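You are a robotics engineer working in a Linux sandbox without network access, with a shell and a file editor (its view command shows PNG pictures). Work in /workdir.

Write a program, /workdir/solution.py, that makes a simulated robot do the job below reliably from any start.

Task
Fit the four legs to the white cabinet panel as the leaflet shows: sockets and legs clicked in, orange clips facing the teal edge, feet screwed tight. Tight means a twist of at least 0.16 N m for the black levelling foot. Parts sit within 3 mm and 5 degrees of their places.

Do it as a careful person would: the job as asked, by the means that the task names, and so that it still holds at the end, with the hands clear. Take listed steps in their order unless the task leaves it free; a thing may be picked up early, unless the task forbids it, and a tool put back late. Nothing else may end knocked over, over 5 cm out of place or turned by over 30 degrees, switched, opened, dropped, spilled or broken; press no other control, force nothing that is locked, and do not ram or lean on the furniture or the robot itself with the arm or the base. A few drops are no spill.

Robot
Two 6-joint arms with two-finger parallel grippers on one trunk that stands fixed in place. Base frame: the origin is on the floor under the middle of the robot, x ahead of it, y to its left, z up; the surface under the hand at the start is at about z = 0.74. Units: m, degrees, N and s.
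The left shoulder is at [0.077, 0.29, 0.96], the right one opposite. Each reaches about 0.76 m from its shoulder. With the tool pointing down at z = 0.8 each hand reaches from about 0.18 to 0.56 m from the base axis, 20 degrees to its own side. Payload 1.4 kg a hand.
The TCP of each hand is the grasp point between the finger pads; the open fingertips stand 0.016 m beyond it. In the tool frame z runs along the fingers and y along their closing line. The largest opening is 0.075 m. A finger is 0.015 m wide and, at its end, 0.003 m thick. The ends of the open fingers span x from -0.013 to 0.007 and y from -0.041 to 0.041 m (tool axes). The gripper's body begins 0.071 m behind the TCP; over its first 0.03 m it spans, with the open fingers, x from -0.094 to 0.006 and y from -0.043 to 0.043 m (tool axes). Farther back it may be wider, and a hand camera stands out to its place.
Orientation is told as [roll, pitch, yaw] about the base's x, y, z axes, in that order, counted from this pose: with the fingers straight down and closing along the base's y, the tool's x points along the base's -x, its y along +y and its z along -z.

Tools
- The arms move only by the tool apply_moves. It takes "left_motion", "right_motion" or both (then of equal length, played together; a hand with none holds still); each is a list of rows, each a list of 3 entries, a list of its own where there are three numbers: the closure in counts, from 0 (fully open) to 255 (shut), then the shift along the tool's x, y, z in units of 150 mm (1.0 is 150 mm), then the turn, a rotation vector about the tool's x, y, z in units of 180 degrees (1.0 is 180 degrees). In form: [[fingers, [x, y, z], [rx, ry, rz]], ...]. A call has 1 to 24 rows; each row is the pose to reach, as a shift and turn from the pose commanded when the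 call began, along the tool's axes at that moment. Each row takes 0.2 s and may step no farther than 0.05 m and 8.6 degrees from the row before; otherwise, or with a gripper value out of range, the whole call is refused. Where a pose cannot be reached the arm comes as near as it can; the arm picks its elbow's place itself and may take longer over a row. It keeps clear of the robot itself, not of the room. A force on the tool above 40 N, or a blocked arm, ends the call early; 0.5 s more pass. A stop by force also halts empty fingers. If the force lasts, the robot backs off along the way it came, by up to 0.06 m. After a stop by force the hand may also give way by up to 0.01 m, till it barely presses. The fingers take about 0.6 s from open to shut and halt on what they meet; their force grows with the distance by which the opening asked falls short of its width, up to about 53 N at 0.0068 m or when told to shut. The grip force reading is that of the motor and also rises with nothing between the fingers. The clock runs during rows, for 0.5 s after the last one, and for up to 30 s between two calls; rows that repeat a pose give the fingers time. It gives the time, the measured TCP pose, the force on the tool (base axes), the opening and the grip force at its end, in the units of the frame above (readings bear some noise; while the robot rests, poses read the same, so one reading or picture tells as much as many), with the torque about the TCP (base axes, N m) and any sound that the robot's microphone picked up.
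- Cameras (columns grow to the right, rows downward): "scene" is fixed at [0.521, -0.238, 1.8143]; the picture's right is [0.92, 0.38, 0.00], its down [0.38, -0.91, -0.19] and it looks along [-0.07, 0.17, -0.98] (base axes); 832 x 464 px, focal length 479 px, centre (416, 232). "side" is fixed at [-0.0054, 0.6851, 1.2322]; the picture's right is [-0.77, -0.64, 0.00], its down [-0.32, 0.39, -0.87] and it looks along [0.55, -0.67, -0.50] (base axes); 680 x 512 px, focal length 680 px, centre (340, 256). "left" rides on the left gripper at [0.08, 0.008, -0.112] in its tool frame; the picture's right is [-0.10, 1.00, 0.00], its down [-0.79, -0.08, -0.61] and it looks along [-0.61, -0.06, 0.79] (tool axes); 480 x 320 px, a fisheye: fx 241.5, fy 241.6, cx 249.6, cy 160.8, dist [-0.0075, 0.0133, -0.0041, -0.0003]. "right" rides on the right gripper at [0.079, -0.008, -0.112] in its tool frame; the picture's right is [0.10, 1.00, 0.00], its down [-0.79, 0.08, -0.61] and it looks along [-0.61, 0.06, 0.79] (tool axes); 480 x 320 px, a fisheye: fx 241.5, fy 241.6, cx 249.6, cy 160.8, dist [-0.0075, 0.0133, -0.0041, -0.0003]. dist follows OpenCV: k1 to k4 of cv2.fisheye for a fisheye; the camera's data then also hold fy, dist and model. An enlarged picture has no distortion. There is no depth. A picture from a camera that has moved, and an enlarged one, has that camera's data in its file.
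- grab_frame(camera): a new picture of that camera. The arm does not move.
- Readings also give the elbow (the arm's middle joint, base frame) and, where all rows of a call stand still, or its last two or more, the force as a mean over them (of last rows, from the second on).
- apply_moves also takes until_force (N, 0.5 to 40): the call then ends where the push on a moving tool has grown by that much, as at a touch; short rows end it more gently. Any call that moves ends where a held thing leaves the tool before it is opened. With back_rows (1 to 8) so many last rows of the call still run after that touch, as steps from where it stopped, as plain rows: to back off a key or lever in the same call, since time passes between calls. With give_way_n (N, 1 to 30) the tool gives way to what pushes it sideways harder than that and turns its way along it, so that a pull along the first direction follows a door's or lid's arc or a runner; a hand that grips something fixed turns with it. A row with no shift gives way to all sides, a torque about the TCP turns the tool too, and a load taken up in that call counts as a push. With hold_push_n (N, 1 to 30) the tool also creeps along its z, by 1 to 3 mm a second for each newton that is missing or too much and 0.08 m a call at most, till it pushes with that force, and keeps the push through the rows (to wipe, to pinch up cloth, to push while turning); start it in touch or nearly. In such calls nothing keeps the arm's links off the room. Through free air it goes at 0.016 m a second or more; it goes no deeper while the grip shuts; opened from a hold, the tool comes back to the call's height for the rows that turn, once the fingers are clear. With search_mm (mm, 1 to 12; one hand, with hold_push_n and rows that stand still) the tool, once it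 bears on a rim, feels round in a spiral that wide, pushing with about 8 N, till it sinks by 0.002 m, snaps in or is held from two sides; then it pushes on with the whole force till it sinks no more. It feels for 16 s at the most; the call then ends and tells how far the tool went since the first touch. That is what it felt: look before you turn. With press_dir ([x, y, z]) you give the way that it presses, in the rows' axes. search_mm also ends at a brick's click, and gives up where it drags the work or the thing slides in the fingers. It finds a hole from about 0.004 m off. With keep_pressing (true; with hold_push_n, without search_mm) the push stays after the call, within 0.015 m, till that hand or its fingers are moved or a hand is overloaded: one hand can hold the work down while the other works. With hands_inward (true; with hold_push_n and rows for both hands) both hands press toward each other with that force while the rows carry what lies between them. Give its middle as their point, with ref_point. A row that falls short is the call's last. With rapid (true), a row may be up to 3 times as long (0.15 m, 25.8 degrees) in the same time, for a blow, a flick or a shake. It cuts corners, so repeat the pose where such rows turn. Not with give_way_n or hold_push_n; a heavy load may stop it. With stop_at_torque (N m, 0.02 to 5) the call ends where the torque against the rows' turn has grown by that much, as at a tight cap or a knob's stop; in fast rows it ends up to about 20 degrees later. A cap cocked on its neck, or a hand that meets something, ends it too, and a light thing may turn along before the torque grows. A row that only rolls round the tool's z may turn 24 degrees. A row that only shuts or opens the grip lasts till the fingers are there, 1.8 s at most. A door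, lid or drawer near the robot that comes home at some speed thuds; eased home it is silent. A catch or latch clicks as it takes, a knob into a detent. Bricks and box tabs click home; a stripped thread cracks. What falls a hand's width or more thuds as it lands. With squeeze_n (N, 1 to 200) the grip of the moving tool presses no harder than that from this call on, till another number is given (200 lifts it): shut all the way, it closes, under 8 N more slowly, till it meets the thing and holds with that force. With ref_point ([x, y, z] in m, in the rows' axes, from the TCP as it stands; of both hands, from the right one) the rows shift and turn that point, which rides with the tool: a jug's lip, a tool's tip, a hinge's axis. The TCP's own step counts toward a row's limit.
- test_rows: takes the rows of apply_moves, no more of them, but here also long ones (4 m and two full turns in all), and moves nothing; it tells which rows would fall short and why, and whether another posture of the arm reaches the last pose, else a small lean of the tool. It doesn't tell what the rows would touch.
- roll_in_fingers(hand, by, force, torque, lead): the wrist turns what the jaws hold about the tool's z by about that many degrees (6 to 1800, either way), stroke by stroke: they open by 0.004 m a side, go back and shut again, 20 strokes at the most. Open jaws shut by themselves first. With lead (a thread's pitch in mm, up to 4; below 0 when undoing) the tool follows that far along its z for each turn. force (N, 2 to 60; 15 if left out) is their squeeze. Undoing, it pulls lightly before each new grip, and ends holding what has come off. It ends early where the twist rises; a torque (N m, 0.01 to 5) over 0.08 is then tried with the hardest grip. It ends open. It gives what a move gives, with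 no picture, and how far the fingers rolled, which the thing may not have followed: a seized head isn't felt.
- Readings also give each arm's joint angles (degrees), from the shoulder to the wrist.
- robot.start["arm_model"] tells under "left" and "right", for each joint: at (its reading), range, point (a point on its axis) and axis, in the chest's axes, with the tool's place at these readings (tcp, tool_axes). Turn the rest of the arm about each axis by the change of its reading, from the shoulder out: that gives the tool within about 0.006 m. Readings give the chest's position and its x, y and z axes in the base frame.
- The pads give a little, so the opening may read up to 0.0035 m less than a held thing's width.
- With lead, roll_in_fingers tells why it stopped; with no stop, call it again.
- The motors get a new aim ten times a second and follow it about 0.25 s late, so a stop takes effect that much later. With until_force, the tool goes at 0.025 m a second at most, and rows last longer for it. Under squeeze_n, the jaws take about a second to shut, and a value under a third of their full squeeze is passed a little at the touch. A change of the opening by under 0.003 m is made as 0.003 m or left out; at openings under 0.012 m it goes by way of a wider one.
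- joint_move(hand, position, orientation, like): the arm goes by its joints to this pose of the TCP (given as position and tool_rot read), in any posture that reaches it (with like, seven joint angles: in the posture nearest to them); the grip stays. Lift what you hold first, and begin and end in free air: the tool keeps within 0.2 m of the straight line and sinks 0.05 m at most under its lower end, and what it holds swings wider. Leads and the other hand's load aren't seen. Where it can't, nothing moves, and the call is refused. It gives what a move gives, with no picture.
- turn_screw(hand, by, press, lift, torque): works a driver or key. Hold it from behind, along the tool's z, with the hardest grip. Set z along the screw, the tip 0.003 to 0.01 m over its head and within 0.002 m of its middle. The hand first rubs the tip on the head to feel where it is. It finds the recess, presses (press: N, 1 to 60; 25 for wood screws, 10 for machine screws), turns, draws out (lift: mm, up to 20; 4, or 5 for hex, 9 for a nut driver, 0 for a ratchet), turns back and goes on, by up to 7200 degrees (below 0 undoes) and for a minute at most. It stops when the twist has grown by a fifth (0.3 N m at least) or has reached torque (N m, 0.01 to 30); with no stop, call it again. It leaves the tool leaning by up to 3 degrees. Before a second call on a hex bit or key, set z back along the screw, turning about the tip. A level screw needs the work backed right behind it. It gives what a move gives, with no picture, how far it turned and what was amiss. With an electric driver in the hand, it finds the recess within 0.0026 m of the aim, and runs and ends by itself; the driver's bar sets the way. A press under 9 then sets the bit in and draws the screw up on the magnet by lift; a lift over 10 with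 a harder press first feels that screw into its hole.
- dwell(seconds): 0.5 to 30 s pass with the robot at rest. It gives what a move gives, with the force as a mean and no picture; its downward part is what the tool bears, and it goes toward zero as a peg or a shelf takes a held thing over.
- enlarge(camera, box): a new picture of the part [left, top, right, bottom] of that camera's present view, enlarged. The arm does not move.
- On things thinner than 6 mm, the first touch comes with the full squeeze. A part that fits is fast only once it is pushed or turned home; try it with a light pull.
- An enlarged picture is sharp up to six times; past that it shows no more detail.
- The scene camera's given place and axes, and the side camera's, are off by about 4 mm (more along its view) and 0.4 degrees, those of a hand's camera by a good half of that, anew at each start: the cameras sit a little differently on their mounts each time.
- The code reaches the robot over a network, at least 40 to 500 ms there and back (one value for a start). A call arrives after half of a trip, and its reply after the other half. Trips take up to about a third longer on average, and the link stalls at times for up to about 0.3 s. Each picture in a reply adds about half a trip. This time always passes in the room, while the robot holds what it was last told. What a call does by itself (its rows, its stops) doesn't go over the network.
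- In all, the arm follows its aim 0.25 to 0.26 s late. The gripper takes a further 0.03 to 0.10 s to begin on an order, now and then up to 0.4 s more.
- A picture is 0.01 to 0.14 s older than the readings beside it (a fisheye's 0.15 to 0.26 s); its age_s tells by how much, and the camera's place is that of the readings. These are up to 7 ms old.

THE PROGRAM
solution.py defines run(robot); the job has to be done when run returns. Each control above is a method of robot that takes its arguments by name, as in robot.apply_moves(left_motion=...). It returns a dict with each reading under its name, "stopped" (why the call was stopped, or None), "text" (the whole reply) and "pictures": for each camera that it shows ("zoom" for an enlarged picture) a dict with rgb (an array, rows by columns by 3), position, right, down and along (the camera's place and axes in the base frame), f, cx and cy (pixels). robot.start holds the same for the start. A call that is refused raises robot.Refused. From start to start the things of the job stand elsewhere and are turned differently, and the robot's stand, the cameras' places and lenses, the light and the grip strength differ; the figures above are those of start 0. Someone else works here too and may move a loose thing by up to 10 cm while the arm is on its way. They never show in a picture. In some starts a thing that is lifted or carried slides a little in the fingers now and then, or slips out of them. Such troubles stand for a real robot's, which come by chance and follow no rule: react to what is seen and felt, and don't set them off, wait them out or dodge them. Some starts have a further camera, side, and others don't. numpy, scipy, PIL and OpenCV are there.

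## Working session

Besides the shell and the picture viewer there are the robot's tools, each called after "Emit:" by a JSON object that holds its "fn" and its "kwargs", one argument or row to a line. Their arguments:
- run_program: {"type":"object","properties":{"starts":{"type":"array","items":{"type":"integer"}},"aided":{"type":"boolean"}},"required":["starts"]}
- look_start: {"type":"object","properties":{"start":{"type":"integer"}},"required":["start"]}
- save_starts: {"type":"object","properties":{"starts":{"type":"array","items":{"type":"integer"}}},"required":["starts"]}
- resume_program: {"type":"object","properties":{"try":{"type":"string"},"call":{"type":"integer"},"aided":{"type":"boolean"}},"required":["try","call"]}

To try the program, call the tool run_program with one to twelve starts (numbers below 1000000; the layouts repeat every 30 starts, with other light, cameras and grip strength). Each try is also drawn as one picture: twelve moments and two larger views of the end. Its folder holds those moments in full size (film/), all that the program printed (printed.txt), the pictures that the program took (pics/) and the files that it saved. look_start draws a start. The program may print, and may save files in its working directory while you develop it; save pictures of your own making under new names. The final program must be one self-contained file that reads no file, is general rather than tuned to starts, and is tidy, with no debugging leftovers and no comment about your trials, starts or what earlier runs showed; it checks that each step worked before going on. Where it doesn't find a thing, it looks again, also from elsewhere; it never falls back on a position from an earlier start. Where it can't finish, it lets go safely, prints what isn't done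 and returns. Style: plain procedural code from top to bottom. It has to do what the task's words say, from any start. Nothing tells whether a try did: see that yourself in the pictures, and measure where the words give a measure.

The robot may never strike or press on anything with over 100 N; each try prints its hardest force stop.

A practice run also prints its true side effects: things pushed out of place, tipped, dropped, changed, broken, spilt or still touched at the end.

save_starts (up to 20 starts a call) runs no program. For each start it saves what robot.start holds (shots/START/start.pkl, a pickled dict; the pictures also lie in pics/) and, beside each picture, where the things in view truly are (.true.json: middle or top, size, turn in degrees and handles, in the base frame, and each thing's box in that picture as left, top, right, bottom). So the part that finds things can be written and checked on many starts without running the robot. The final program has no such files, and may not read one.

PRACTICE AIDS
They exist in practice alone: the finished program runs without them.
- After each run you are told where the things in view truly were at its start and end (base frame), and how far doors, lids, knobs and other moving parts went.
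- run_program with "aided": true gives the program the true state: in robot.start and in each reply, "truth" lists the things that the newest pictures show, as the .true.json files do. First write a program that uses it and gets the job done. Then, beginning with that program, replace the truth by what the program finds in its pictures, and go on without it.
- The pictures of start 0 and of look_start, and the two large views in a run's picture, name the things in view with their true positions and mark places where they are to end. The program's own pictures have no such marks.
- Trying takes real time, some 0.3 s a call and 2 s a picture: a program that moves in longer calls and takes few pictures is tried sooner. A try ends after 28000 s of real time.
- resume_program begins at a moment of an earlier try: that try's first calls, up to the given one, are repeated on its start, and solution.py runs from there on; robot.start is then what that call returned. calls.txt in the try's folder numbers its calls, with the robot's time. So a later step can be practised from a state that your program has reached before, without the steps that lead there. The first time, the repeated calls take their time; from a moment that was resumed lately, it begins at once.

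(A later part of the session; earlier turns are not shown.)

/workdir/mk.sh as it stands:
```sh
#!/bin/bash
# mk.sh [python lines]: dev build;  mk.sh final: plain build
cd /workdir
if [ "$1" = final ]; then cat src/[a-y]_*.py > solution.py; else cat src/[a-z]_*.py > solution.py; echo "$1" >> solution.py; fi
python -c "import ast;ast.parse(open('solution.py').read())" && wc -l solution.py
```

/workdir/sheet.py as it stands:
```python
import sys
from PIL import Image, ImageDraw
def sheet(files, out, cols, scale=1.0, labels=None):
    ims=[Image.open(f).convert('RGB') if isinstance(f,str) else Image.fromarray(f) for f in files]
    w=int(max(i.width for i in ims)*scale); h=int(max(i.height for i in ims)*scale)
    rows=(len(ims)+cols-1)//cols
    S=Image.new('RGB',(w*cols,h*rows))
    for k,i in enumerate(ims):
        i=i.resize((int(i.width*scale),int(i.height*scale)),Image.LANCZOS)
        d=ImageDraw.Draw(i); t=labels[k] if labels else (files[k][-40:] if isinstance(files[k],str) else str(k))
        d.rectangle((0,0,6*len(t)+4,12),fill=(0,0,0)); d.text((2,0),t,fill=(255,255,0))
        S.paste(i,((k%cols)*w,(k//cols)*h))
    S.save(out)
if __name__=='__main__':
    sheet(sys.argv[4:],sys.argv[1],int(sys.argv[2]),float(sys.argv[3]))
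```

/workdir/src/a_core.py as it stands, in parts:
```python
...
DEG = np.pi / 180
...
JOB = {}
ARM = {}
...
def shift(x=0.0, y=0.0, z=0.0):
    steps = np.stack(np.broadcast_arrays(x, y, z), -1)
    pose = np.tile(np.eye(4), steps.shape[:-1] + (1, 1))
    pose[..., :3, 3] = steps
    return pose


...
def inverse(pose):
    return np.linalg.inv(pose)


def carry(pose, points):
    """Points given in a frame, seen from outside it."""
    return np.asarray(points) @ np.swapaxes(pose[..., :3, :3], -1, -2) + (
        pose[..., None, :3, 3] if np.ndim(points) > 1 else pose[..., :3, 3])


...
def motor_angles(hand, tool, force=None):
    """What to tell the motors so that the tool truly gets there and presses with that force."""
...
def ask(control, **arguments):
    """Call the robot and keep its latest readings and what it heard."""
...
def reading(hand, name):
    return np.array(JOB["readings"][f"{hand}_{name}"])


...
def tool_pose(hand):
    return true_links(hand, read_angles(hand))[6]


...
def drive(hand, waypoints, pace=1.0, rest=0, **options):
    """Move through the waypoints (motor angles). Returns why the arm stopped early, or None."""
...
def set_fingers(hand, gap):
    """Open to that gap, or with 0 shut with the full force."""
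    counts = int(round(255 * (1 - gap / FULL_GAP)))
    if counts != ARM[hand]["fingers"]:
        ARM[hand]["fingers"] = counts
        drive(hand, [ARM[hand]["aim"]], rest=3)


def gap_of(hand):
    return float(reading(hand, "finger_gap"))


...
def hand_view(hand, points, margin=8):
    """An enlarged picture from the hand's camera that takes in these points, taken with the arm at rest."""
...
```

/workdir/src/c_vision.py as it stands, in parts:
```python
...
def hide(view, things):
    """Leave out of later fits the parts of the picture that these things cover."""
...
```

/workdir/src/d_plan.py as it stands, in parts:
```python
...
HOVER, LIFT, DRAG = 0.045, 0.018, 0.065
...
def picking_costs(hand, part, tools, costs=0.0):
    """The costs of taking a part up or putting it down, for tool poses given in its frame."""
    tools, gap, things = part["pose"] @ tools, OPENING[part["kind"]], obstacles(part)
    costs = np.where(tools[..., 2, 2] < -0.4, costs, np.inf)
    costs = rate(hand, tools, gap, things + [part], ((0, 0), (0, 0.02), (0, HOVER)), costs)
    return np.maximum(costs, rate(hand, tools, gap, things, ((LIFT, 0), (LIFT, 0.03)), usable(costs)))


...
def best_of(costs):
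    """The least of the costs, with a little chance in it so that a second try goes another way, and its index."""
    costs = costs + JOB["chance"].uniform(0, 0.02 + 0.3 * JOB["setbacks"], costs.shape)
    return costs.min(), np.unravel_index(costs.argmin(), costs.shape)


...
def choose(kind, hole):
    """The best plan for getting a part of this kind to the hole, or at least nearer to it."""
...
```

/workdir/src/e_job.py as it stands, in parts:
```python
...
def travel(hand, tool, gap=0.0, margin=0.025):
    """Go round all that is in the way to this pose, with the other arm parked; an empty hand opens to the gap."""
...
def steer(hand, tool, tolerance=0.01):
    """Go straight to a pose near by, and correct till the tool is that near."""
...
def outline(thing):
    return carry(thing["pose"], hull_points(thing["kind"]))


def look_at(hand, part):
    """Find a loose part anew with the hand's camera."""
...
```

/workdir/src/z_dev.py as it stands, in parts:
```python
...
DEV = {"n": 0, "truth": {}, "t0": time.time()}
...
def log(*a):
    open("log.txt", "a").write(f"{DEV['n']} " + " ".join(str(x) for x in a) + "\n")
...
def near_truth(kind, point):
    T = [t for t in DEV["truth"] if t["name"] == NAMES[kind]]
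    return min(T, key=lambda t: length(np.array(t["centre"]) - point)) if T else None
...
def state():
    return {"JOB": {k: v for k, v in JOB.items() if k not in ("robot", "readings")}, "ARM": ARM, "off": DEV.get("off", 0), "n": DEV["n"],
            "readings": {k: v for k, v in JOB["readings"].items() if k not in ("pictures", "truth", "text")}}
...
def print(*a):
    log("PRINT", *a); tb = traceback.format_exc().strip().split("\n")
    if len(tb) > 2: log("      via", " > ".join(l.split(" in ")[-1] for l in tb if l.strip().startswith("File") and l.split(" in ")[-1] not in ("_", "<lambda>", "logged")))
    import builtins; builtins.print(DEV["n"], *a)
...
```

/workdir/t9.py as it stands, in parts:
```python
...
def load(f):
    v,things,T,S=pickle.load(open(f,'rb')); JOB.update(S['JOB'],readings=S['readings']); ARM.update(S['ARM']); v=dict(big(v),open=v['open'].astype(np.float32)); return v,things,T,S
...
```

Emit:
{"fn": "resume_program", "kwargs": {
  "try": "027_start0",
  "call": 401,
  "aided": true
}}

```text
start 0: the program ran to its end; ended at 1187 s after 349 calls; force stops 0; side effects: none; picture: runs/029_start0/film.png
truly, at the start (base frame, m): white cabinet panel middle [0.452, -0.03, 0.749], turned -90.0 degrees; orange plinth clip middle [0.747, 0.214, 0.748], turned -70.0 degrees; orange plinth clip middle [0.66, -0.362, 0.748], turned -156.0 degrees; black leg socket middle [0.421, 0.191, 0.764], turned -82.0 degrees; grey cabinet leg middle [0.302, 0.321, 0.756], turned 141.0 degrees; black levelling foot middle [0.542, 0.313, 0.757], turned -110.0 degrees; black leg socket middle [0.44, -0.247, 0.764], turned -90.0 degrees; grey cabinet leg middle [0.34, -0.398, 0.756], turned -73.0 degrees; black levelling foot middle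 [0.268, -0.184, 0.757], turned 81.0 degrees; black leg socket middle [0.573, 0.201, 0.76], turned -158.0 degrees; grey cabinet leg middle [0.304, 0.194, 0.756], turned -56.0 degrees; black levelling foot middle [0.274, 0.101, 0.757], turned 166.0 degrees; black leg socket middle [0.584, -0.243, 0.76], turned -147.0 degrees; grey cabinet leg middle [0.473, -0.359, 0.756], turned -105.0 degrees; black levelling foot middle [0.327, -0.294, 0.757], turned -22.0 degrees; socket rack middle [0.485, -0.247, 0.748], turned -90.0 degrees
truly, at the end (base frame, m): white cabinet panel middle [0.452, -0.03, 0.749], turned -90.0 degrees; orange plinth clip middle [0.74, 0.207, 0.748], turned -64.0 degrees; orange plinth clip middle [0.37, 0.075, 0.794], turned -90.0 degrees; black leg socket middle [0.53, 0.075, 0.766], turned -51.0 degrees; grey cabinet leg middle [0.379, -0.135, 0.813], turned 145.0 degrees; black levelling foot middle [0.542, 0.313, 0.757], turned -110.0 degrees; black leg socket middle [0.529, -0.135, 0.766], turned -81.0 degrees; grey cabinet leg middle [0.38, 0.075, 0.813], turned -148.0 degrees; black levelling foot middle [0.268, -0.184, 0.757], turned 81.0 degrees; black leg socket middle [0.379, -0.135, 0.766], turned 89.0 degrees; grey cabinet leg middle [0.53, 0.075, 0.813], turned 119.0 degrees; black levelling foot middle [0.274, 0.101, 0.757], turned 166.0 degrees; black leg socket middle [0.38, 0.075, 0.766], turned -158.0 degrees; grey cabinet leg middle [0.529, -0.135, 0.813], turned -155.0 degrees; black levelling foot middle [0.327, -0.294, 0.757], turned -22.0 degrees; shelf pin box middle [0.324, -0.668, 0.903], turned -86.0 degrees
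503 Setback: the right arm stopped: stopped in row 1 (right hand): the held thing left the tool; the commanded pose is now the measured one.
525 Setback: the right arm stopped: stopped in row 3 (right hand): the held thing left the tool; the commanded pose is now the measured one.
679 Setback: no clip is to be found.
739 Setback: no clip is to be found.
```

```bash
cd /workdir; cat > lg.sh <<'E'
#!/bin/bash
# lg.sh run [from] [to]
grep -v "   push\|dwell" /workdir/runs/$1/log.txt | awk -v a=${2:-0} -v b=${3:-99999} '$1>=a && $1<=b' | sed 's/the commanded pose is now the measured one//; s/  */ /g; s/\[ /[/g' | cut -c1-170
E
chmod +x lg.sh; ./lg.sh 029_start0
```

```text
410 survey ccffffll panel [458.5 -32.8] 179.6 off [3.5 -2.8 0. ]
410 STEP ('leg', 2) t 443
410 plan right 1.4 [342.1 -400.8 755. ] tilt 89 
413 look_at share 0.97 found 147 moved [0.1 0.3 0.5] 1deg err[-1.3 0.3 -0.5] tilt 90/90
419 shut 0.0311 tilt 15
422 in_hand share 0.92 found 96 moved [0.5 0.4 -1.2] [0.1 -0. -0.4] err[-0.4 2.3 0.3] tilt 90/89
425 in_hand share 0.96 found 98 moved [1.1 -0.6 2. ] [0. -1.3 0. ] err[-1.6 -0.5 0.1] tilt 1/1
426 at_hole share 1.00 found 50 moved [-3.1 -1.3 -0. ] [-0. -0. -0.2] | socket 0.98 87 top [0.2 1. 1.6] tilt 0.8
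430 enters True [-2.5 -0.9 -4.4] tilt 73
431 sinks True [-0.3 -0.1 4.2]
440 at_hole share 0.97 found 90 moved [-2.1 -0.4 0.1] [-0.1 0. -0. ] | leg 0.68 134 top [2.2 1.5 0.6] tilt 2.4
445 ! ['heard: snap']
447 STEP ('leg', 3) t 497
447 plan left 2.8 [401.9 -20.3 773. ] tilt 89 
450 look_at share 0.85 found 150 moved [2.4 -1.2 -0.1] 1deg err[2.8 -0.6 -1.1] tilt 90/90
457 shut 0.0308 tilt 7
460 in_hand share 0.96 found 95 moved [-0.2 -0.2 -0. ] [-0.1 1. 0.7] err[3.7 1.4 -0.4] tilt 90/90
463 in_hand share 0.83 found 96 moved [0.5 -0.5 0.6] [0. -1.1 -0.4] err[-4.5 -1.2 -0.4] tilt 1/0
464 at_hole share 1.00 found 39 moved [-6.2 -1.3 -0. ] [-0. 0.6 -0.7] | socket 0.90 70 top [0.5 -1.6 1.3] tilt 1.8
469 enters True [-1.6 0.6 -4.7] tilt 82
470 sinks True [0.6 -0.9 5.9]
479 at_hole share 1.00 found 104 moved [-0.7 0.1 0.1] [-0.1 0.1 0. ] | leg 0.88 152 top [3.6 -0. 3.4] tilt 2.7
484 ! ['heard: snap']
486 STEP ('clip', 2) t 550
486 plan right 1.2 [666.7 -373.9 748.1] tilt 2 
489 look_at share 0.94 found 136 moved [-0.2 -1.1 -0.9] 1deg err[-0.7 -1.9 -1.1] tilt 1/0 head -1.1
498 shut 0.042 tilt 38
501 in_hand share 0.12 found 90 moved [0. 0.4 9.6] [-0.4 -0.1 -0. ] err[-3.4 13.7 30. ] tilt 1/6 head 39.3
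502 ! stopped in row 1 (right hand): the held thing left the tool; 
503 PRINT Setback: the right arm stopped: stopped in row 1 (right hand): the held thing left the tool; .
503 via persist > fit_part > insert > travel > follow_route > move
513 survey ccffff panel [458.5 -32.8] 179.6 off [3.5 -2.8 0. ]
513 STEP ('clip', 2) t 579
513 plan right 2.0 [651.8 -379.8 748.2] tilt 2 
517 look_at share 0.93 found 152 moved [0.3 0.6 -0.4] 1deg err[-0.2 0. -0.3] tilt 1/0 head -0.8
522 shut 0.042 tilt 38
524 ! stopped in row 3 (right hand): the held thing left the tool; 
525 PRINT Setback: the right arm stopped: stopped in row 3 (right hand): the held thing left the tool; .
525 via persist > fit_part > pick > steer > nudge > move
537 survey ccffff panel [458.5 -32.8] 179.6 off [3.5 -2.8 0. ]
537 STEP ('clip', 2) t 610
537 plan right 1.8 [651. -378.9 748.4] tilt 2 
541 look_at share 0.93 found 147 moved [0.8 0.1 -0.7] 1deg err[-0.2 -0.3 -0.4] tilt 1/0 head -1.3
550 shut 0.0423 tilt 38
553 in_hand share 0.97 found 87 moved [-1.3 1.4 1.2] [0.5 0.6 1.3] err[2. 0.4 0.9] tilt 1/0 head -1.6
556 in_hand share 0.92 found 85 moved [-2.7 -0.8 2. ] [-0.4 -0.9 -0.5] err[0.1 3.4 -1.6] tilt 0/1 head -0.3
557 at_hole share 1.00 found 53 moved [-2. -0.1 -0.2] [-0. -0. -0.] | leg 0.72 145 top [1.1 0.9 0.5] tilt 1.1
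564 enters False [-0.6 1.1 -1.2] tilt 37
571 enters False [1. -0.4 -0.6] tilt 37
577 enters False [-0.6 1.9 -1.1] tilt 37
580 enters True [-0.6 -0. -5.5] tilt 37
584 sinks True [1.4 2.6 0.1]
593 at_clip panel 1.00 85 clip 0.94 109 askew 0.2 [-0.7 0.1 26.8] err[2.6 1. -1.2] tilt 1/0 head -0.2
593 STEP ('clip', 3) t 700
593 plan left 14.1 [760.4 214. 747.4] tilt 2 drag
595 look_at share 1.00 found 107 moved [-0. -1.6 -1.2] 2deg err[1.4 -1.8 -2. ] tilt 0/0 head -0.3
617 survey cffff panel [458.4 -32.9] 179.6 off [3.4 -2.8 0. ]
617 plan left 13.6 [753.1 207.9 747.5] tilt 3 drag
619 look_at share 0.86 found 158 moved [1.8 0.5 -1.9] 3deg err[3.4 0.4 -2.7] tilt 1/0 head -0.8
634 survey cffff panel [458.4 -32.9] 179.6 off [3.4 -2.8 0. ]
636 search []
641 search []
643 search []
647 search []
649 search []
655 search []
657 search []
661 search []
663 search []
668 search [('leg', [569.0, -100.0, 808.0], np.float64(0.76))]
671 search []
673 search []
675 search [('leg', [377.0, -183.0, 775.0], np.float64(0.57))]
679 search [('leg', [384.0, 110.0, 774.0], np.float64(0.64))]
679 PRINT Setback: no clip is to be found.
679 via persist > fit_part > search
690 survey cfffflll panel [458.4 -32.9] 179.6 off [3.4 -2.8 0. ]
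690 STEP ('clip', 3) t 839
692 search []
696 search []
698 search []
702 search []
704 search []
709 search []
711 search []
713 search []
717 search []
721 search []
725 search [('leg', [532.0, 113.0, 756.0], np.float64(0.6))]
727 search []
731 search []
733 search [('foot', [335.0, -128.0, 783.0], np.float64(0.63))]
735 search []
737 search []
739 search []
739 PRINT Setback: no clip is to be found.
739 via persist > fit_part > search
750 survey cfffffllll panel [458.4 -32.9] 179.6 off [3.4 -2.8 0. ]
750 STEP ('clip', 3) t 927
750 END t 927
```

```bash
cd /workdir; R=runs/029_start0; python sheet.py v/a.png 3 0.7 $R/z_0489_at.jpg $R/z_0501_hand.jpg $R/z_0553_hand.jpg $R/z_0557_hole.jpg $R/z_0595_at.jpg $R/z_0619_at.jpg; cat > t17.py <<'E'
exec(open('/workdir/t9.py').read().split("if __name__")[0])
S=pickle.load(open('runs/029_start0/state_0593.pkl','rb')); JOB.update(S['JOB'],readings=S['readings']); ARM.update(S['ARM'])
p=choose('clip',3); t=p['tool']; part=p['part']
print('tip in clip frame',carry(inverse(part['pose']),carry(t,(0,0,0.016)))*1000,'z axis',t[:3,2],'y',t[:3,1],'way',p['way'],'q',motor_angles(p['hand'],t)/DEG)
E
python t17.py
```

```text
tip in clip frame [-15.  -27.4   9.8] z axis [ 0.7 -0.4 -0.6] y [0.7 0.4 0.6] way [-0.9 -0.5  0. ] q [-1.9 84.6 33.3 13.1 21.4 65.3]
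```

View /workdir/v/a.png

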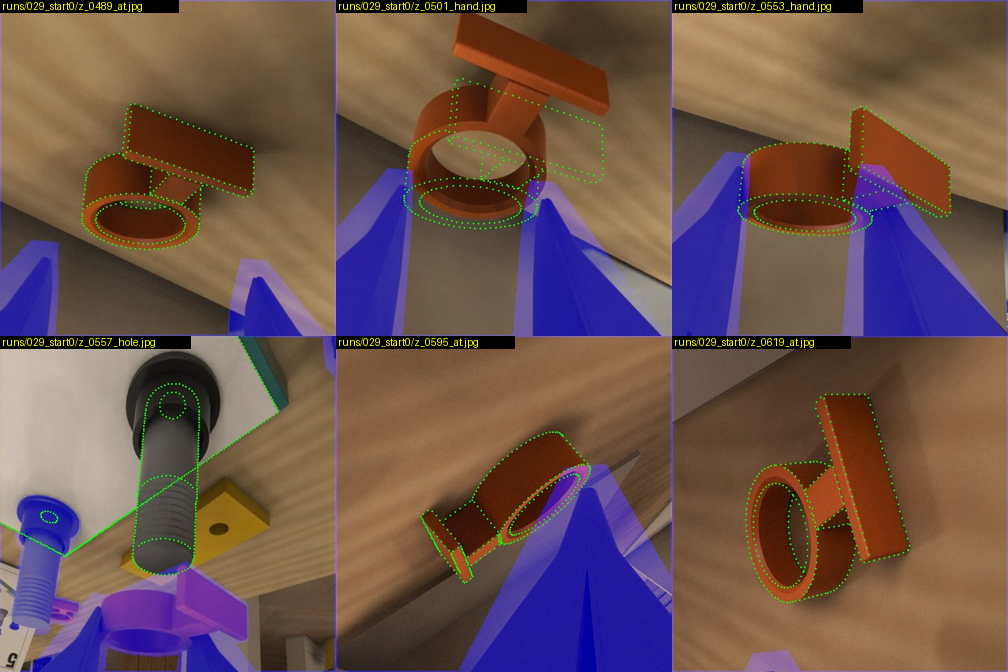

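```bash
cd /workdir; sed -n '400,404p;486,503p' runs/029_start0/calls.txt; cat > exp1.py <<'E'
def script():
    S=state()
    for trial,(lower,squeeze) in enumerate([(0,200),(0,20),(0.002,200),(0.002,20)]):
        part=min([p for p in JOB['loose'] if p['kind']=='clip'],key=lambda p:p['pose'][1,3])
        plan=choose('clip',2); hand=plan['hand']; tools,costs=plan['tools'],plan['costs']
        cost,index=best_of(picking_costs(hand,part,tools,costs))
        travel(hand,part['pose']@tools[index]@shift(z=-HOVER),0.06); look_at(hand,part)
        tool=shift(z=-lower)@part['pose']@tools[index]
        steer(hand, tool @ shift(z=-0.02), 0.002); steer(hand, tool, 0.0015)
        log('TRIAL',lower,squeeze,'index',index,'miss',(tool_pose(hand)[:3,3]-tool[:3,3])*1000)
        def snap(name):
            v=hand_view(hand,outline(part)+tool_pose(hand)[:3,3]-tool[:3,3],25); hide(v,[]); Image.fromarray(v['rgb'].astype(np.uint8)).save(f'e_{trial}_{name}.jpg')
            t=near_truth('clip',tool[:3,3]); log('   ',name,gap_of(hand),reading(hand,'gripper_force'),np.array(t['centre'])*1000,t['yaw'],t.get('tilt'))
        snap('a')
        ARM[hand]['fingers']=255; drive(hand,[ARM[hand]['aim']],rest=6,squeeze_n=squeeze); snap('b')
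        try:
            steer(hand, shift(z=0.012) @ tool, 0.007); snap('c'); ask('dwell',seconds=3); snap('d')
            steer(hand, tool, 0.003)
        except Setback as e: log(e)
        set_fingers(hand,0.06); steer(hand,tool@shift(z=-HOVER)); look_at(hand,part)
DEV.update(resume="/workdir/runs/029_start0/state_0486.pkl", script=script)
E
./mk.sh "$(cat exp1.py)"
```

```text
400 571.4 s apply_moves
401 573.1 s apply_moves
402 578.2 s apply_moves
403 579.0 s joint_move
404 579.2 s grab_frame
486 717.0 s apply_moves
487 720.1 s apply_moves
488 722.0 s apply_moves
489 722.2 s enlarge
490 724.1 s apply_moves
491 725.2 s apply_moves
492 726.2 s apply_moves
493 727.3 s apply_moves
494 728.6 s apply_moves
495 729.7 s apply_moves
496 730.8 s apply_moves
497 731.8 s apply_moves
498 733.5 s apply_moves
499 734.8 s apply_moves
500 736.2 s apply_moves
501 736.4 s enlarge
502 738.5 s apply_moves
503 739.4 s joint_move
1977 solution.py
```

Emit:
{"fn": "resume_program", "kwargs": {
  "try": "029_start0",
  "call": 486,
  "aided": true
}}

```text
start 0: the program ran to its end; ended at 811 s after 76 calls; force stops 0; side effects: none; picture: runs/030_start0/film.png
truly, at the start (base frame, m): white cabinet panel middle [0.452, -0.03, 0.749], turned -90.0 degrees; orange plinth clip middle [0.747, 0.214, 0.748], turned -70.0 degrees; orange plinth clip middle [0.66, -0.362, 0.748], turned -156.0 degrees; black leg socket middle [0.421, 0.191, 0.764], turned -82.0 degrees; grey cabinet leg middle [0.302, 0.321, 0.756], turned 141.0 degrees; black levelling foot middle [0.542, 0.313, 0.757], turned -110.0 degrees; black leg socket middle [0.44, -0.247, 0.764], turned -90.0 degrees; grey cabinet leg middle [0.34, -0.398, 0.756], turned -73.0 degrees; black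 levelling foot middle [0.268, -0.184, 0.757], turned 81.0 degrees; black leg socket middle [0.573, 0.201, 0.76], turned -158.0 degrees; grey cabinet leg middle [0.304, 0.194, 0.756], turned -56.0 degrees; black levelling foot middle [0.274, 0.101, 0.757], turned 166.0 degrees; black leg socket middle [0.584, -0.243, 0.76], turned -147.0 degrees; grey cabinet leg middle [0.473, -0.359, 0.756], turned -105.0 degrees; black levelling foot middle [0.327, -0.294, 0.757], turned -22.0 degrees; socket rack middle [0.485, -0.247, 0.748], turned -90.0 degrees
truly, at the end (base frame, m): white cabinet panel middle [0.452, -0.03, 0.749], turned -90.0 degrees; orange plinth clip middle [0.747, 0.214, 0.748], turned -70.0 degrees; orange plinth clip middle [0.657, -0.356, 0.748], turned -155.0 degrees; black leg socket middle [0.53, 0.075, 0.766], turned -51.0 degrees; grey cabinet leg middle [0.379, -0.135, 0.813], turned 145.0 degrees; black levelling foot middle [0.542, 0.313, 0.757], turned -110.0 degrees; black leg socket middle [0.529, -0.135, 0.766], turned -81.0 degrees; grey cabinet leg middle [0.38, 0.075, 0.813], turned -148.0 degrees; black levelling foot middle [0.268, -0.184, 0.757], turned 81.0 degrees; black leg socket middle [0.379, -0.135, 0.766], turned 89.0 degrees; grey cabinet leg middle [0.53, 0.075, 0.813], turned 119.0 degrees; black levelling foot middle [0.274, 0.101, 0.757], turned 166.0 degrees; black leg socket middle [0.38, 0.075, 0.766], turned -158.0 degrees; grey cabinet leg middle [0.529, -0.135, 0.813], turned -155.0 degrees; black levelling foot middle [0.327, -0.294, 0.757], turned -22.0 degrees; socket rack middle [0.485, -0.247, 0.748], turned -90.0 degrees
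```

```bash
cd /workdir; ./lg.sh 030_start0; R=runs/030_start0; python sheet.py v/a.png 4 0.52 $R/e_0_{a,b,c,d}.jpg $R/e_1_{a,b,c,d}.jpg $R/e_2_{a,b,c,d}.jpg
```

```text
486 plan right 1.2 [666.7 -373.9 748.1] tilt 2 
489 look_at share 0.93 found 135 moved [-0.1 -1.9 -0.5] 1deg err[-0.5 -2.7 -0.7] tilt 1/0 head -1.1
494 TRIAL 0 200 index (np.int64(20), np.int64(17)) miss [-0.7 -1.7 -2.7]
495 a 0.0605 0.0 [660. -362. 748.] -156.0 0
497 b 0.042 52.7 [659. -362. 748.] -157.0 0
499 c 0.042 53.0 [659. -362. 762.] -157.0 0
501 d 0.042 52.7 [659. -362. 762.] -157.0 0
507 look_at share 0.94 found 139 moved [-2.3 1.9 0.4] 0deg err[0.2 -0.8 -0.2] tilt 1/0 head -0.3
507 plan right 1.2 [663.7 -374.1 747.9] tilt 1 
509 look_at share 0.91 found 140 moved [-0.5 -2.6 0.1] 0deg err[-0.3 -3.4 -0.2] tilt 1/0 head -0.7
514 TRIAL 0 20 index (np.int64(21), np.int64(17)) miss [-0.2 -0.1 1.3]
515 a 0.0602 0.0 [657. -362. 748.] -160.0 0
517 b 0.0431 15.9 [658. -363. 748.] -159.0 0
519 c 0.0431 16.1 [654. -363. 758.] -159.0 1
521 d 0.0431 16.1 [657. -365. 764.] -160.0 0
525 look_at share 0.93 found 139 moved [-0.1 3. 0.1] 0deg err[-0.4 0.5 -0.1] tilt 1/0 head -0.9
525 plan right 1.2 [663.2 -373.7 748. ] tilt 1 
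527 look_at share 0.93 found 141 moved [-0. -0.1 -0.4] 0deg err[-0.4 0.4 -0.5] tilt 1/0 head -0.9
530 TRIAL 0.002 200 index (np.int64(21), np.int64(17)) miss [0.9 -0.3 0.5]
531 a 0.0602 0.0 [657. -363. 748.] -159.0 0
533 b 0.0426 53.4 [660. -360. 748.] -157.0 0
536 c 0.0426 52.9 [657. -359. 762.] -157.0 0
538 d 0.0426 53.0 [657. -359. 762.] -157.0 0
542 look_at share 0.93 found 139 moved [0. 3. 0.] 0deg err[-0.4 -0.6 -0.5] tilt 1/0 head -1.3
542 plan right 1.2 [663.5 -370.7 747.7] tilt 1 
544 look_at share 0.94 found 139 moved [-0. 0.2 -0. ] 0deg err[-0.4 -0.4 -0.5] tilt 1/0 head -1.2
547 TRIAL 0.002 20 index (np.int64(21), np.int64(17)) miss [0.8 0.2 -0.7]
548 a 0.0596 0.1 [657. -359. 748.] -157.0 0
550 b 0.0431 16.1 [658. -357. 748.] -155.0 0
554 c 0.0431 16.1 [654. -358. 762.] -156.0 1
558 d 0.0431 15.6 [655. -356. 764.] -155.0 1
562 look_at share 0.95 found 140 moved [0.4 3.3 -0. ] 0deg err[-0. -0.1 -0.5] tilt 1/0 head -1.4
562 END t 193
```

View /workdir/v/a.png

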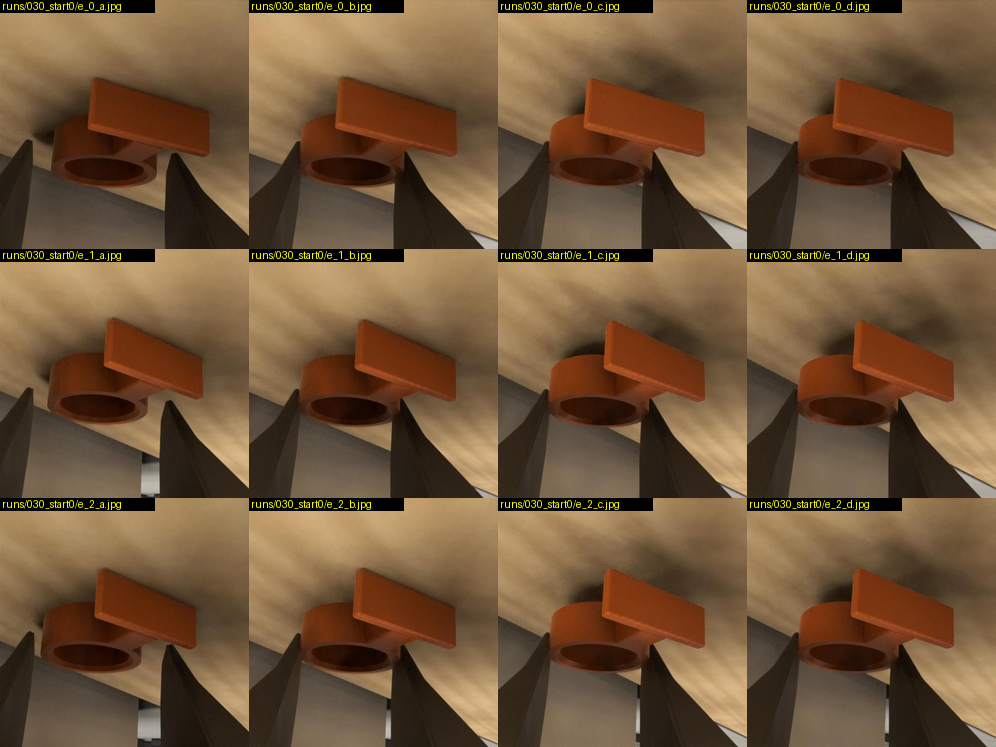

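```bash
cd /workdir && wc -l src/*.py && cat src/a_core.py && cat mk.sh && cat ed.py
```

```text
  317 src/a_core.py
  110 src/b_shapes.py
  355 src/c_vision.py
  326 src/d_plan.py
  689 src/e_job.py
  159 src/z_dev.py
 1956 total
"""Fit four legs to the cabinet panel: sockets, legs, clips, feet.

Poses are 4 x 4 matrices in the base frame; lengths are in m and angles in rad.
"""
import cv2
import numpy as np
from scipy.optimize import least_squares
from scipy.spatial.transform import Rotation

DEG = np.pi / 180
TABLE, TABLE_WIDTH = 0.74, 0.794
UP = np.array([0.0, 0.0, 1.0])
HANDS = ("left", "right")

# What the program knows at present; run() fills these in.
JOB = {}
ARM = {}


class Setback(Exception):
    """A step did not work out and has to be tried anew."""


# ---------------------------------------------------------------- poses

def shift(x=0.0, y=0.0, z=0.0):
    steps = np.stack(np.broadcast_arrays(x, y, z), -1)
    pose = np.tile(np.eye(4), steps.shape[:-1] + (1, 1))
    pose[..., :3, 3] = steps
    return pose


def spin(axis, angle):
    i, j = {"x": (1, 2), "y": (2, 0), "z": (0, 1)}[axis]
    pose = np.tile(np.eye(4), np.shape(angle) + (1, 1))
    pose[..., i, i] = pose[..., j, j] = np.cos(angle)
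    pose[..., j, i] = np.sin(angle)
    pose[..., i, j] = -np.sin(angle)
    return pose


def pose_of(vector):
    """The pose for a shift and a rotation vector."""
    pose = shift(*vector[:3])
    pose[:3, :3] = Rotation.from_rotvec(vector[3:]).as_matrix()
    return pose


def vector_of(pose):
    return np.concatenate([pose[..., :3, 3], Rotation.from_matrix(pose[..., :3, :3]).as_rotvec()], -1)


def inverse(pose):
    return np.linalg.inv(pose)


def carry(pose, points):
    """Points given in a frame, seen from outside it."""
    return np.asarray(points) @ np.swapaxes(pose[..., :3, :3], -1, -2) + (
        pose[..., None, :3, 3] if np.ndim(points) > 1 else pose[..., :3, 3])


def length(vectors):
    return np.linalg.norm(vectors, axis=-1)


def unit(vectors):
    return vectors / np.maximum(length(vectors), 1e-12)[..., None]


def wrap(angle):
    return (angle + np.pi) % (2 * np.pi) - np.pi


def heading(pose):
    return np.arctan2(pose[1, 0], pose[0, 0])


def pointing(azimuth, tilt):
    """Fingers down, then swung toward the azimuth by tilt, which lowers the hand's camera."""
    return spin("z", azimuth) @ spin("y", np.pi - tilt)


# ---------------------------------------------------------------- the arms

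SHOULDER = {"left": np.array([0.06, 0.3, 0.96]), "right": np.array([0.06, -0.3, 0.96])}
SHOULDER_LINK, UPPER_ARM, FOREARM, WRIST_LINK, ELBOW_BEND = 0.02, 0.264, 0.2523, 0.074, 13.76 * DEG
TOOL = shift(0.044, 0, 0.1663)
JOINT_AXES = (2, 1, 1, 1, 0, 2)
JOINT_LOW = np.array([-140, -84, 24, -85, -85, -115]) * DEG
JOINT_HIGH = np.array([140, 114, 171, 85, 85, 115]) * DEG
LINK_MASS = np.array([1.47, 0.98, 0.47, 0.4, 0.7])
STIFFNESS = np.array([80.0, 80.0, 80.0, 10.0, 10.0, 10.0])
SAG = np.array([0.03, 0.03, 0.1, 0.28, 0.25, 0.2]) * DEG
FRICTION = np.array([0.12, 0.38, 0.3, 0.28, 0.2, 0.17]) * DEG
# Spread of an arm's errors: joint zeros, sag, place of the shoulder, place of the camera.
ERROR_SPREAD = np.concatenate([
    np.array([1, 1, 1, 4, 2, 4]) * DEG, np.array([0.001, 0.02, 0.04, 0.08, 0.08, 0.001]) * DEG,
    [0.015, 0.01, 0.01, 0.5 * DEG, DEG, 0.01 * DEG], [0.002, 0.002, 0.004], [0.25 * DEG] * 3])
FULL_GAP = 0.075


def links(hand, q):
    """The frames of the six joints and of the tool."""
    q = np.moveaxis(q, -1, 0)
    steps = [shift(*SHOULDER[hand]) @ spin("z", q[0]), shift(SHOULDER_LINK) @ spin("y", q[1]),
             shift(z=UPPER_ARM) @ spin("y", q[2] - ELBOW_BEND), shift(z=FOREARM) @ spin("y", q[3] + ELBOW_BEND),
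             shift(z=WRIST_LINK) @ spin("x", q[4]), spin("z", q[5]), TOOL]
    frames = [steps[0]]
    for step in steps[1:]:
        frames.append(frames[-1] @ step)
    return np.stack(frames, -3)


def joints(hand, tool):
    """Joint angles for tool poses; out of reach, the elbow comes out straight and so beyond its range."""
    x, y, z = np.moveaxis((tool @ inverse(TOOL))[..., :3, 3] - SHOULDER[hand], -1, 0)
    pan = np.arctan2(y, x)
    turned = spin("z", -pan) @ tool
    pitch = np.arctan2(turned[..., 0, 2], turned[..., 2, 2]) % (2 * np.pi)
    wrist = spin("y", -pitch) @ turned
    out, up = np.hypot(x, y) - SHOULDER_LINK - WRIST_LINK * np.sin(pitch), z - WRIST_LINK * np.cos(pitch)
    elbow = np.arccos(np.clip((out**2 + up**2 - UPPER_ARM**2 - FOREARM**2) / (2 * UPPER_ARM * FOREARM), -1, 1))
    lift = np.arctan2(out, up) - np.arctan2(FOREARM * np.sin(elbow), UPPER_ARM + FOREARM * np.cos(elbow))
    return np.stack([pan, lift, elbow + ELBOW_BEND, pitch - lift - elbow - ELBOW_BEND,
                     np.arctan2(-wrist[..., 1, 2], wrist[..., 2, 2]),
                     np.arctan2(-wrist[..., 0, 1], wrist[..., 0, 0])], -1)


def slack(q):
    """How far the joints are from the ends of their ranges."""
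    return np.minimum(q - JOINT_LOW, JOINT_HIGH - q).min(-1)


def torques(frames, point, force):
    """Joint torques from a force at a point."""
    axes = np.stack([frames[..., j, :3, axis] for j, axis in enumerate(JOINT_AXES)], -2)
    return (axes * np.cross(point[..., None, :] - frames[..., :6, :3, 3], force)).sum(-1)


def sag(hand, q, errors):
    frames = links(hand, q)
    at, tool = frames[..., :3, 3], frames[..., 5, :, :]
    middles = [(at[..., k, :] + at[..., k + 1, :]) / 2 for k in (1, 2, 3)]
    middles += [carry(tool, (0, 0, 0.02)), carry(tool, (0.012, 0, 0.08))]
    load = sum(torques(frames, middle, -9.81 * mass * UP) * (np.arange(6) <= k + 1)
               for k, (middle, mass) in enumerate(zip(middles, LINK_MASS)))
    return load * (SAG + errors[6:12])


def mount(hand, errors):
    return shift(*SHOULDER[hand]) @ pose_of(errors[12:18]) @ shift(*-SHOULDER[hand])


def true_links(hand, q, errors=None):
    """Where the arm truly is when its motors read q."""
    errors = ARM[hand]["errors"] if errors is None else errors
    return mount(hand, errors) @ links(hand, q + errors[:6] + sag(hand, q, errors))


def motor_angles(hand, tool, force=None):
    """What to tell the motors so that the tool truly gets there and presses with that force."""
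    errors = ARM[hand]["errors"]
    q = joints(hand, inverse(mount(hand, errors)) @ tool)
    aim = np.where((q[..., 2:3] > ELBOW_BEND + 1e-6), q - errors[:6] - sag(hand, q, errors), 0.0)
    if force is not None:
        frames = links(hand, q)
        aim = aim + torques(frames, frames[..., 6, :3, 3], force) * (1 / STIFFNESS + SAG)
    return aim


# ---------------------------------------------------------------- talking to the robot

def ask(control, **arguments):
    """Call the robot and keep its latest readings and what it heard."""
    reply = getattr(JOB["robot"], control)(**arguments)
    if "left_position" in reply:
        JOB["readings"] = reply
    JOB["snaps"] += "snap" in str(reply.get("heard", ""))
    return reply


def reading(hand, name):
    return np.array(JOB["readings"][f"{hand}_{name}"])


def read_pose(hand):
    pose = shift(*reading(hand, "position"))
    pose[:3, :3] = Rotation.from_euler("xyz", reading(hand, "tool_rot"), degrees=True).as_matrix()
    return pose @ pointing(0, 0)


def read_angles(hand):
    return joints(hand, read_pose(hand))


def tool_pose(hand):
    return true_links(hand, read_angles(hand))[6]


def small_steps(hand, waypoints, pace):
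    """Joint angles, one set a row, along straight lines in joint space through the waypoints."""
    rows, last = [], ARM[hand]["aim"]
    for q in waypoints:
        poses = links(hand, np.linspace(last, q, 13))[:, 6]
        moves = vector_of(inverse(poses[:-1]) @ poses[1:])
        count = 12 * max(length(moves[:, :3]).max() / 0.047, length(moves[:, 3:]).max() / (8.2 * DEG)) / pace
        rows += list(np.linspace(last, q, max(int(np.ceil(count)), 1) + 1)[1:])
        last = q
    return rows


def drive(hand, waypoints, pace=1.0, rest=0, **options):
    """Move through the waypoints (motor angles). Returns why the arm stopped early, or None."""
    arm = ARM[hand]
    todo = small_steps(hand, np.clip(waypoints, JOINT_LOW, JOINT_HIGH), pace)
    todo += todo[-1:] * rest
    while todo:
        moves = vector_of(inverse(links(hand, arm["aim"])[6]) @ links(hand, np.array(todo[:24]))[:, 6])
        count = int(np.argmax(np.append(length(moves[:, 3:]) > 170 * DEG, True)))
        rows = [[arm["fingers"], (move[:3] / 0.15).tolist(), (move[3:] / np.pi).tolist()] for move in moves[:count]]
        reply = ask("apply_moves", **{hand + "_motion": rows}, **options)
        trouble = reply["stopped"] or next((key for key in reply if "out of reach" in key), None)
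        if trouble:
            # The aim that rows count from is now unknown, so set it anew.
            joint_move(hand, np.clip(read_angles(hand), JOINT_LOW + DEG / 4, JOINT_HIGH - DEG / 4))
            return trouble
        arm["aim"], todo = todo[count - 1], todo[count:]
    return None


def move(hand, waypoints, pace=1.0, rest=0):
    trouble = drive(hand, waypoints, pace, rest)
    if trouble:
        raise Setback(f"the {hand} arm stopped: {trouble}")


def set_fingers(hand, gap):
    """Open to that gap, or with 0 shut with the full force."""
    counts = int(round(255 * (1 - gap / FULL_GAP)))
    if counts != ARM[hand]["fingers"]:
        ARM[hand]["fingers"] = counts
        drive(hand, [ARM[hand]["aim"]], rest=3)


def gap_of(hand):
    return float(reading(hand, "finger_gap"))


def joint_move(hand, q):
    pose = links(hand, q)[6]
    angles = Rotation.from_matrix((pose @ pointing(0, 0))[:3, :3]).as_euler("xyz", degrees=True)
    reply = ask("joint_move", hand=hand, position=pose[:3, 3].tolist(), orientation=angles.tolist())
    ARM[hand]["aim"] = read_angles(hand) if reply["stopped"] else q


# ---------------------------------------------------------------- pictures

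def camera_pose(picture):
    pose = shift(*picture["position"])
    pose[:3, :3] = np.array([picture["right"], picture["down"], picture["along"]]).T
    return pose


def view_of(picture, pose):
    return {"rgb": np.asarray(picture["rgb"], np.float32), "pose": pose, "f": picture["f"],
            "centre": np.array([picture["cx"], picture["cy"]]), "hidden": []}


def project(view, points):
    seen = carry(inverse(view["pose"]), points)
    return seen[..., :2] / np.maximum(seen[..., 2:], 1e-3) * view["f"] + view["centre"]


def sample(image, pixels):
    """Image values at pixel positions of shape (rows, columns, 2)."""
    pixels = (pixels - 0.5).astype(np.float32)
    return cv2.remap(image, pixels[..., 0], pixels[..., 1], cv2.INTER_LINEAR, borderMode=cv2.BORDER_REPLICATE)


def within(view, pixels, margin=2):
    return ((pixels > margin) & (pixels < np.array(view["rgb"].shape[1::-1]) - margin)).all(-1)


def scene_view(box=None):
    if box is None:
        picture = ask("grab_frame", camera="scene")["pictures"]["scene"]
    else:
        picture = ask("enlarge", camera="scene", box=[int(round(edge)) for edge in box])["pictures"]["zoom"]
    return view_of(picture, shift(z=JOB["scene_lift"]) @ camera_pose(picture))


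def fisheye_pixels(hand, tool, points):
    lens = ARM[hand]["lens"]
    seen = carry(inverse(tool @ ARM[hand]["camera"]), points)
    return unit(seen[..., :2]) * np.arctan2(length(seen[..., :2]), seen[..., 2])[..., None] * lens[0] + lens[1:]


def hand_view(hand, points, margin=8):
    """An enlarged picture from the hand's camera that takes in these points, taken with the arm at rest."""
    arm = ARM[hand]
    for _ in range(4):
        tool = tool_pose(hand)
        pixels = fisheye_pixels(hand, tool, points)
        low = np.clip(pixels.min(0) - margin, (70, 0), (350, 240))
        high = np.clip(pixels.max(0) + margin, low + 80, (430, 320))
        picture = ask("enlarge", camera=hand, box=[int(edge) for edge in (*low, *high)])["pictures"]["zoom"]
        on_camera = inverse(read_pose(hand) @ arm["camera"]) @ camera_pose(picture)
        if length(on_camera[:3, 3]) < 0.003:
            break
        ask("dwell", seconds=1.0)
    view = view_of(picture, tool @ arm["camera"] @ pose_of(arm["errors"][18:]) @ on_camera)
    view["on_camera"] = on_camera
    for side in (-1, 1):
        finger = [(x, side * (gap_of(hand) / 2 + y), z) for x, z, thick in FINGER for y in (-0.002, thick + 0.002)]
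        view["hidden"].append(project(view, carry(tool, finger)))
    return view
#!/bin/bash
# mk.sh [python lines]: dev build;  mk.sh final: plain build
cd /workdir
if [ "$1" = final ]; then cat src/[a-y]_*.py > solution.py; else cat src/[a-z]_*.py > solution.py; echo "$1" >> solution.py; fi
python -c "import ast;ast.parse(open('solution.py').read())" && wc -l solution.py
import re
def sub(path, old, new, count=1):
    path='/workdir/src/'+path; s=open(path).read()
    assert s.count(old)>=1, (path, old[:60]); assert count!=1 or s.count(old)==1, ('many',old[:60])
    open(path,'w').write(s.replace(old,new))
def func(path, name, new):
    path='/workdir/src/'+path; s=open(path).read()
    m=re.search(r'^def '+name+r'\(.*?(?=\n\n\n|\n?\Z)', s, re.S|re.M); assert m, name
    s=s[:m.start()]+new.strip('\n')+s[m.end():] if new.strip() else s[:m.start()]+s[m.end()+3:]
    open(path,'w').write(s)
```

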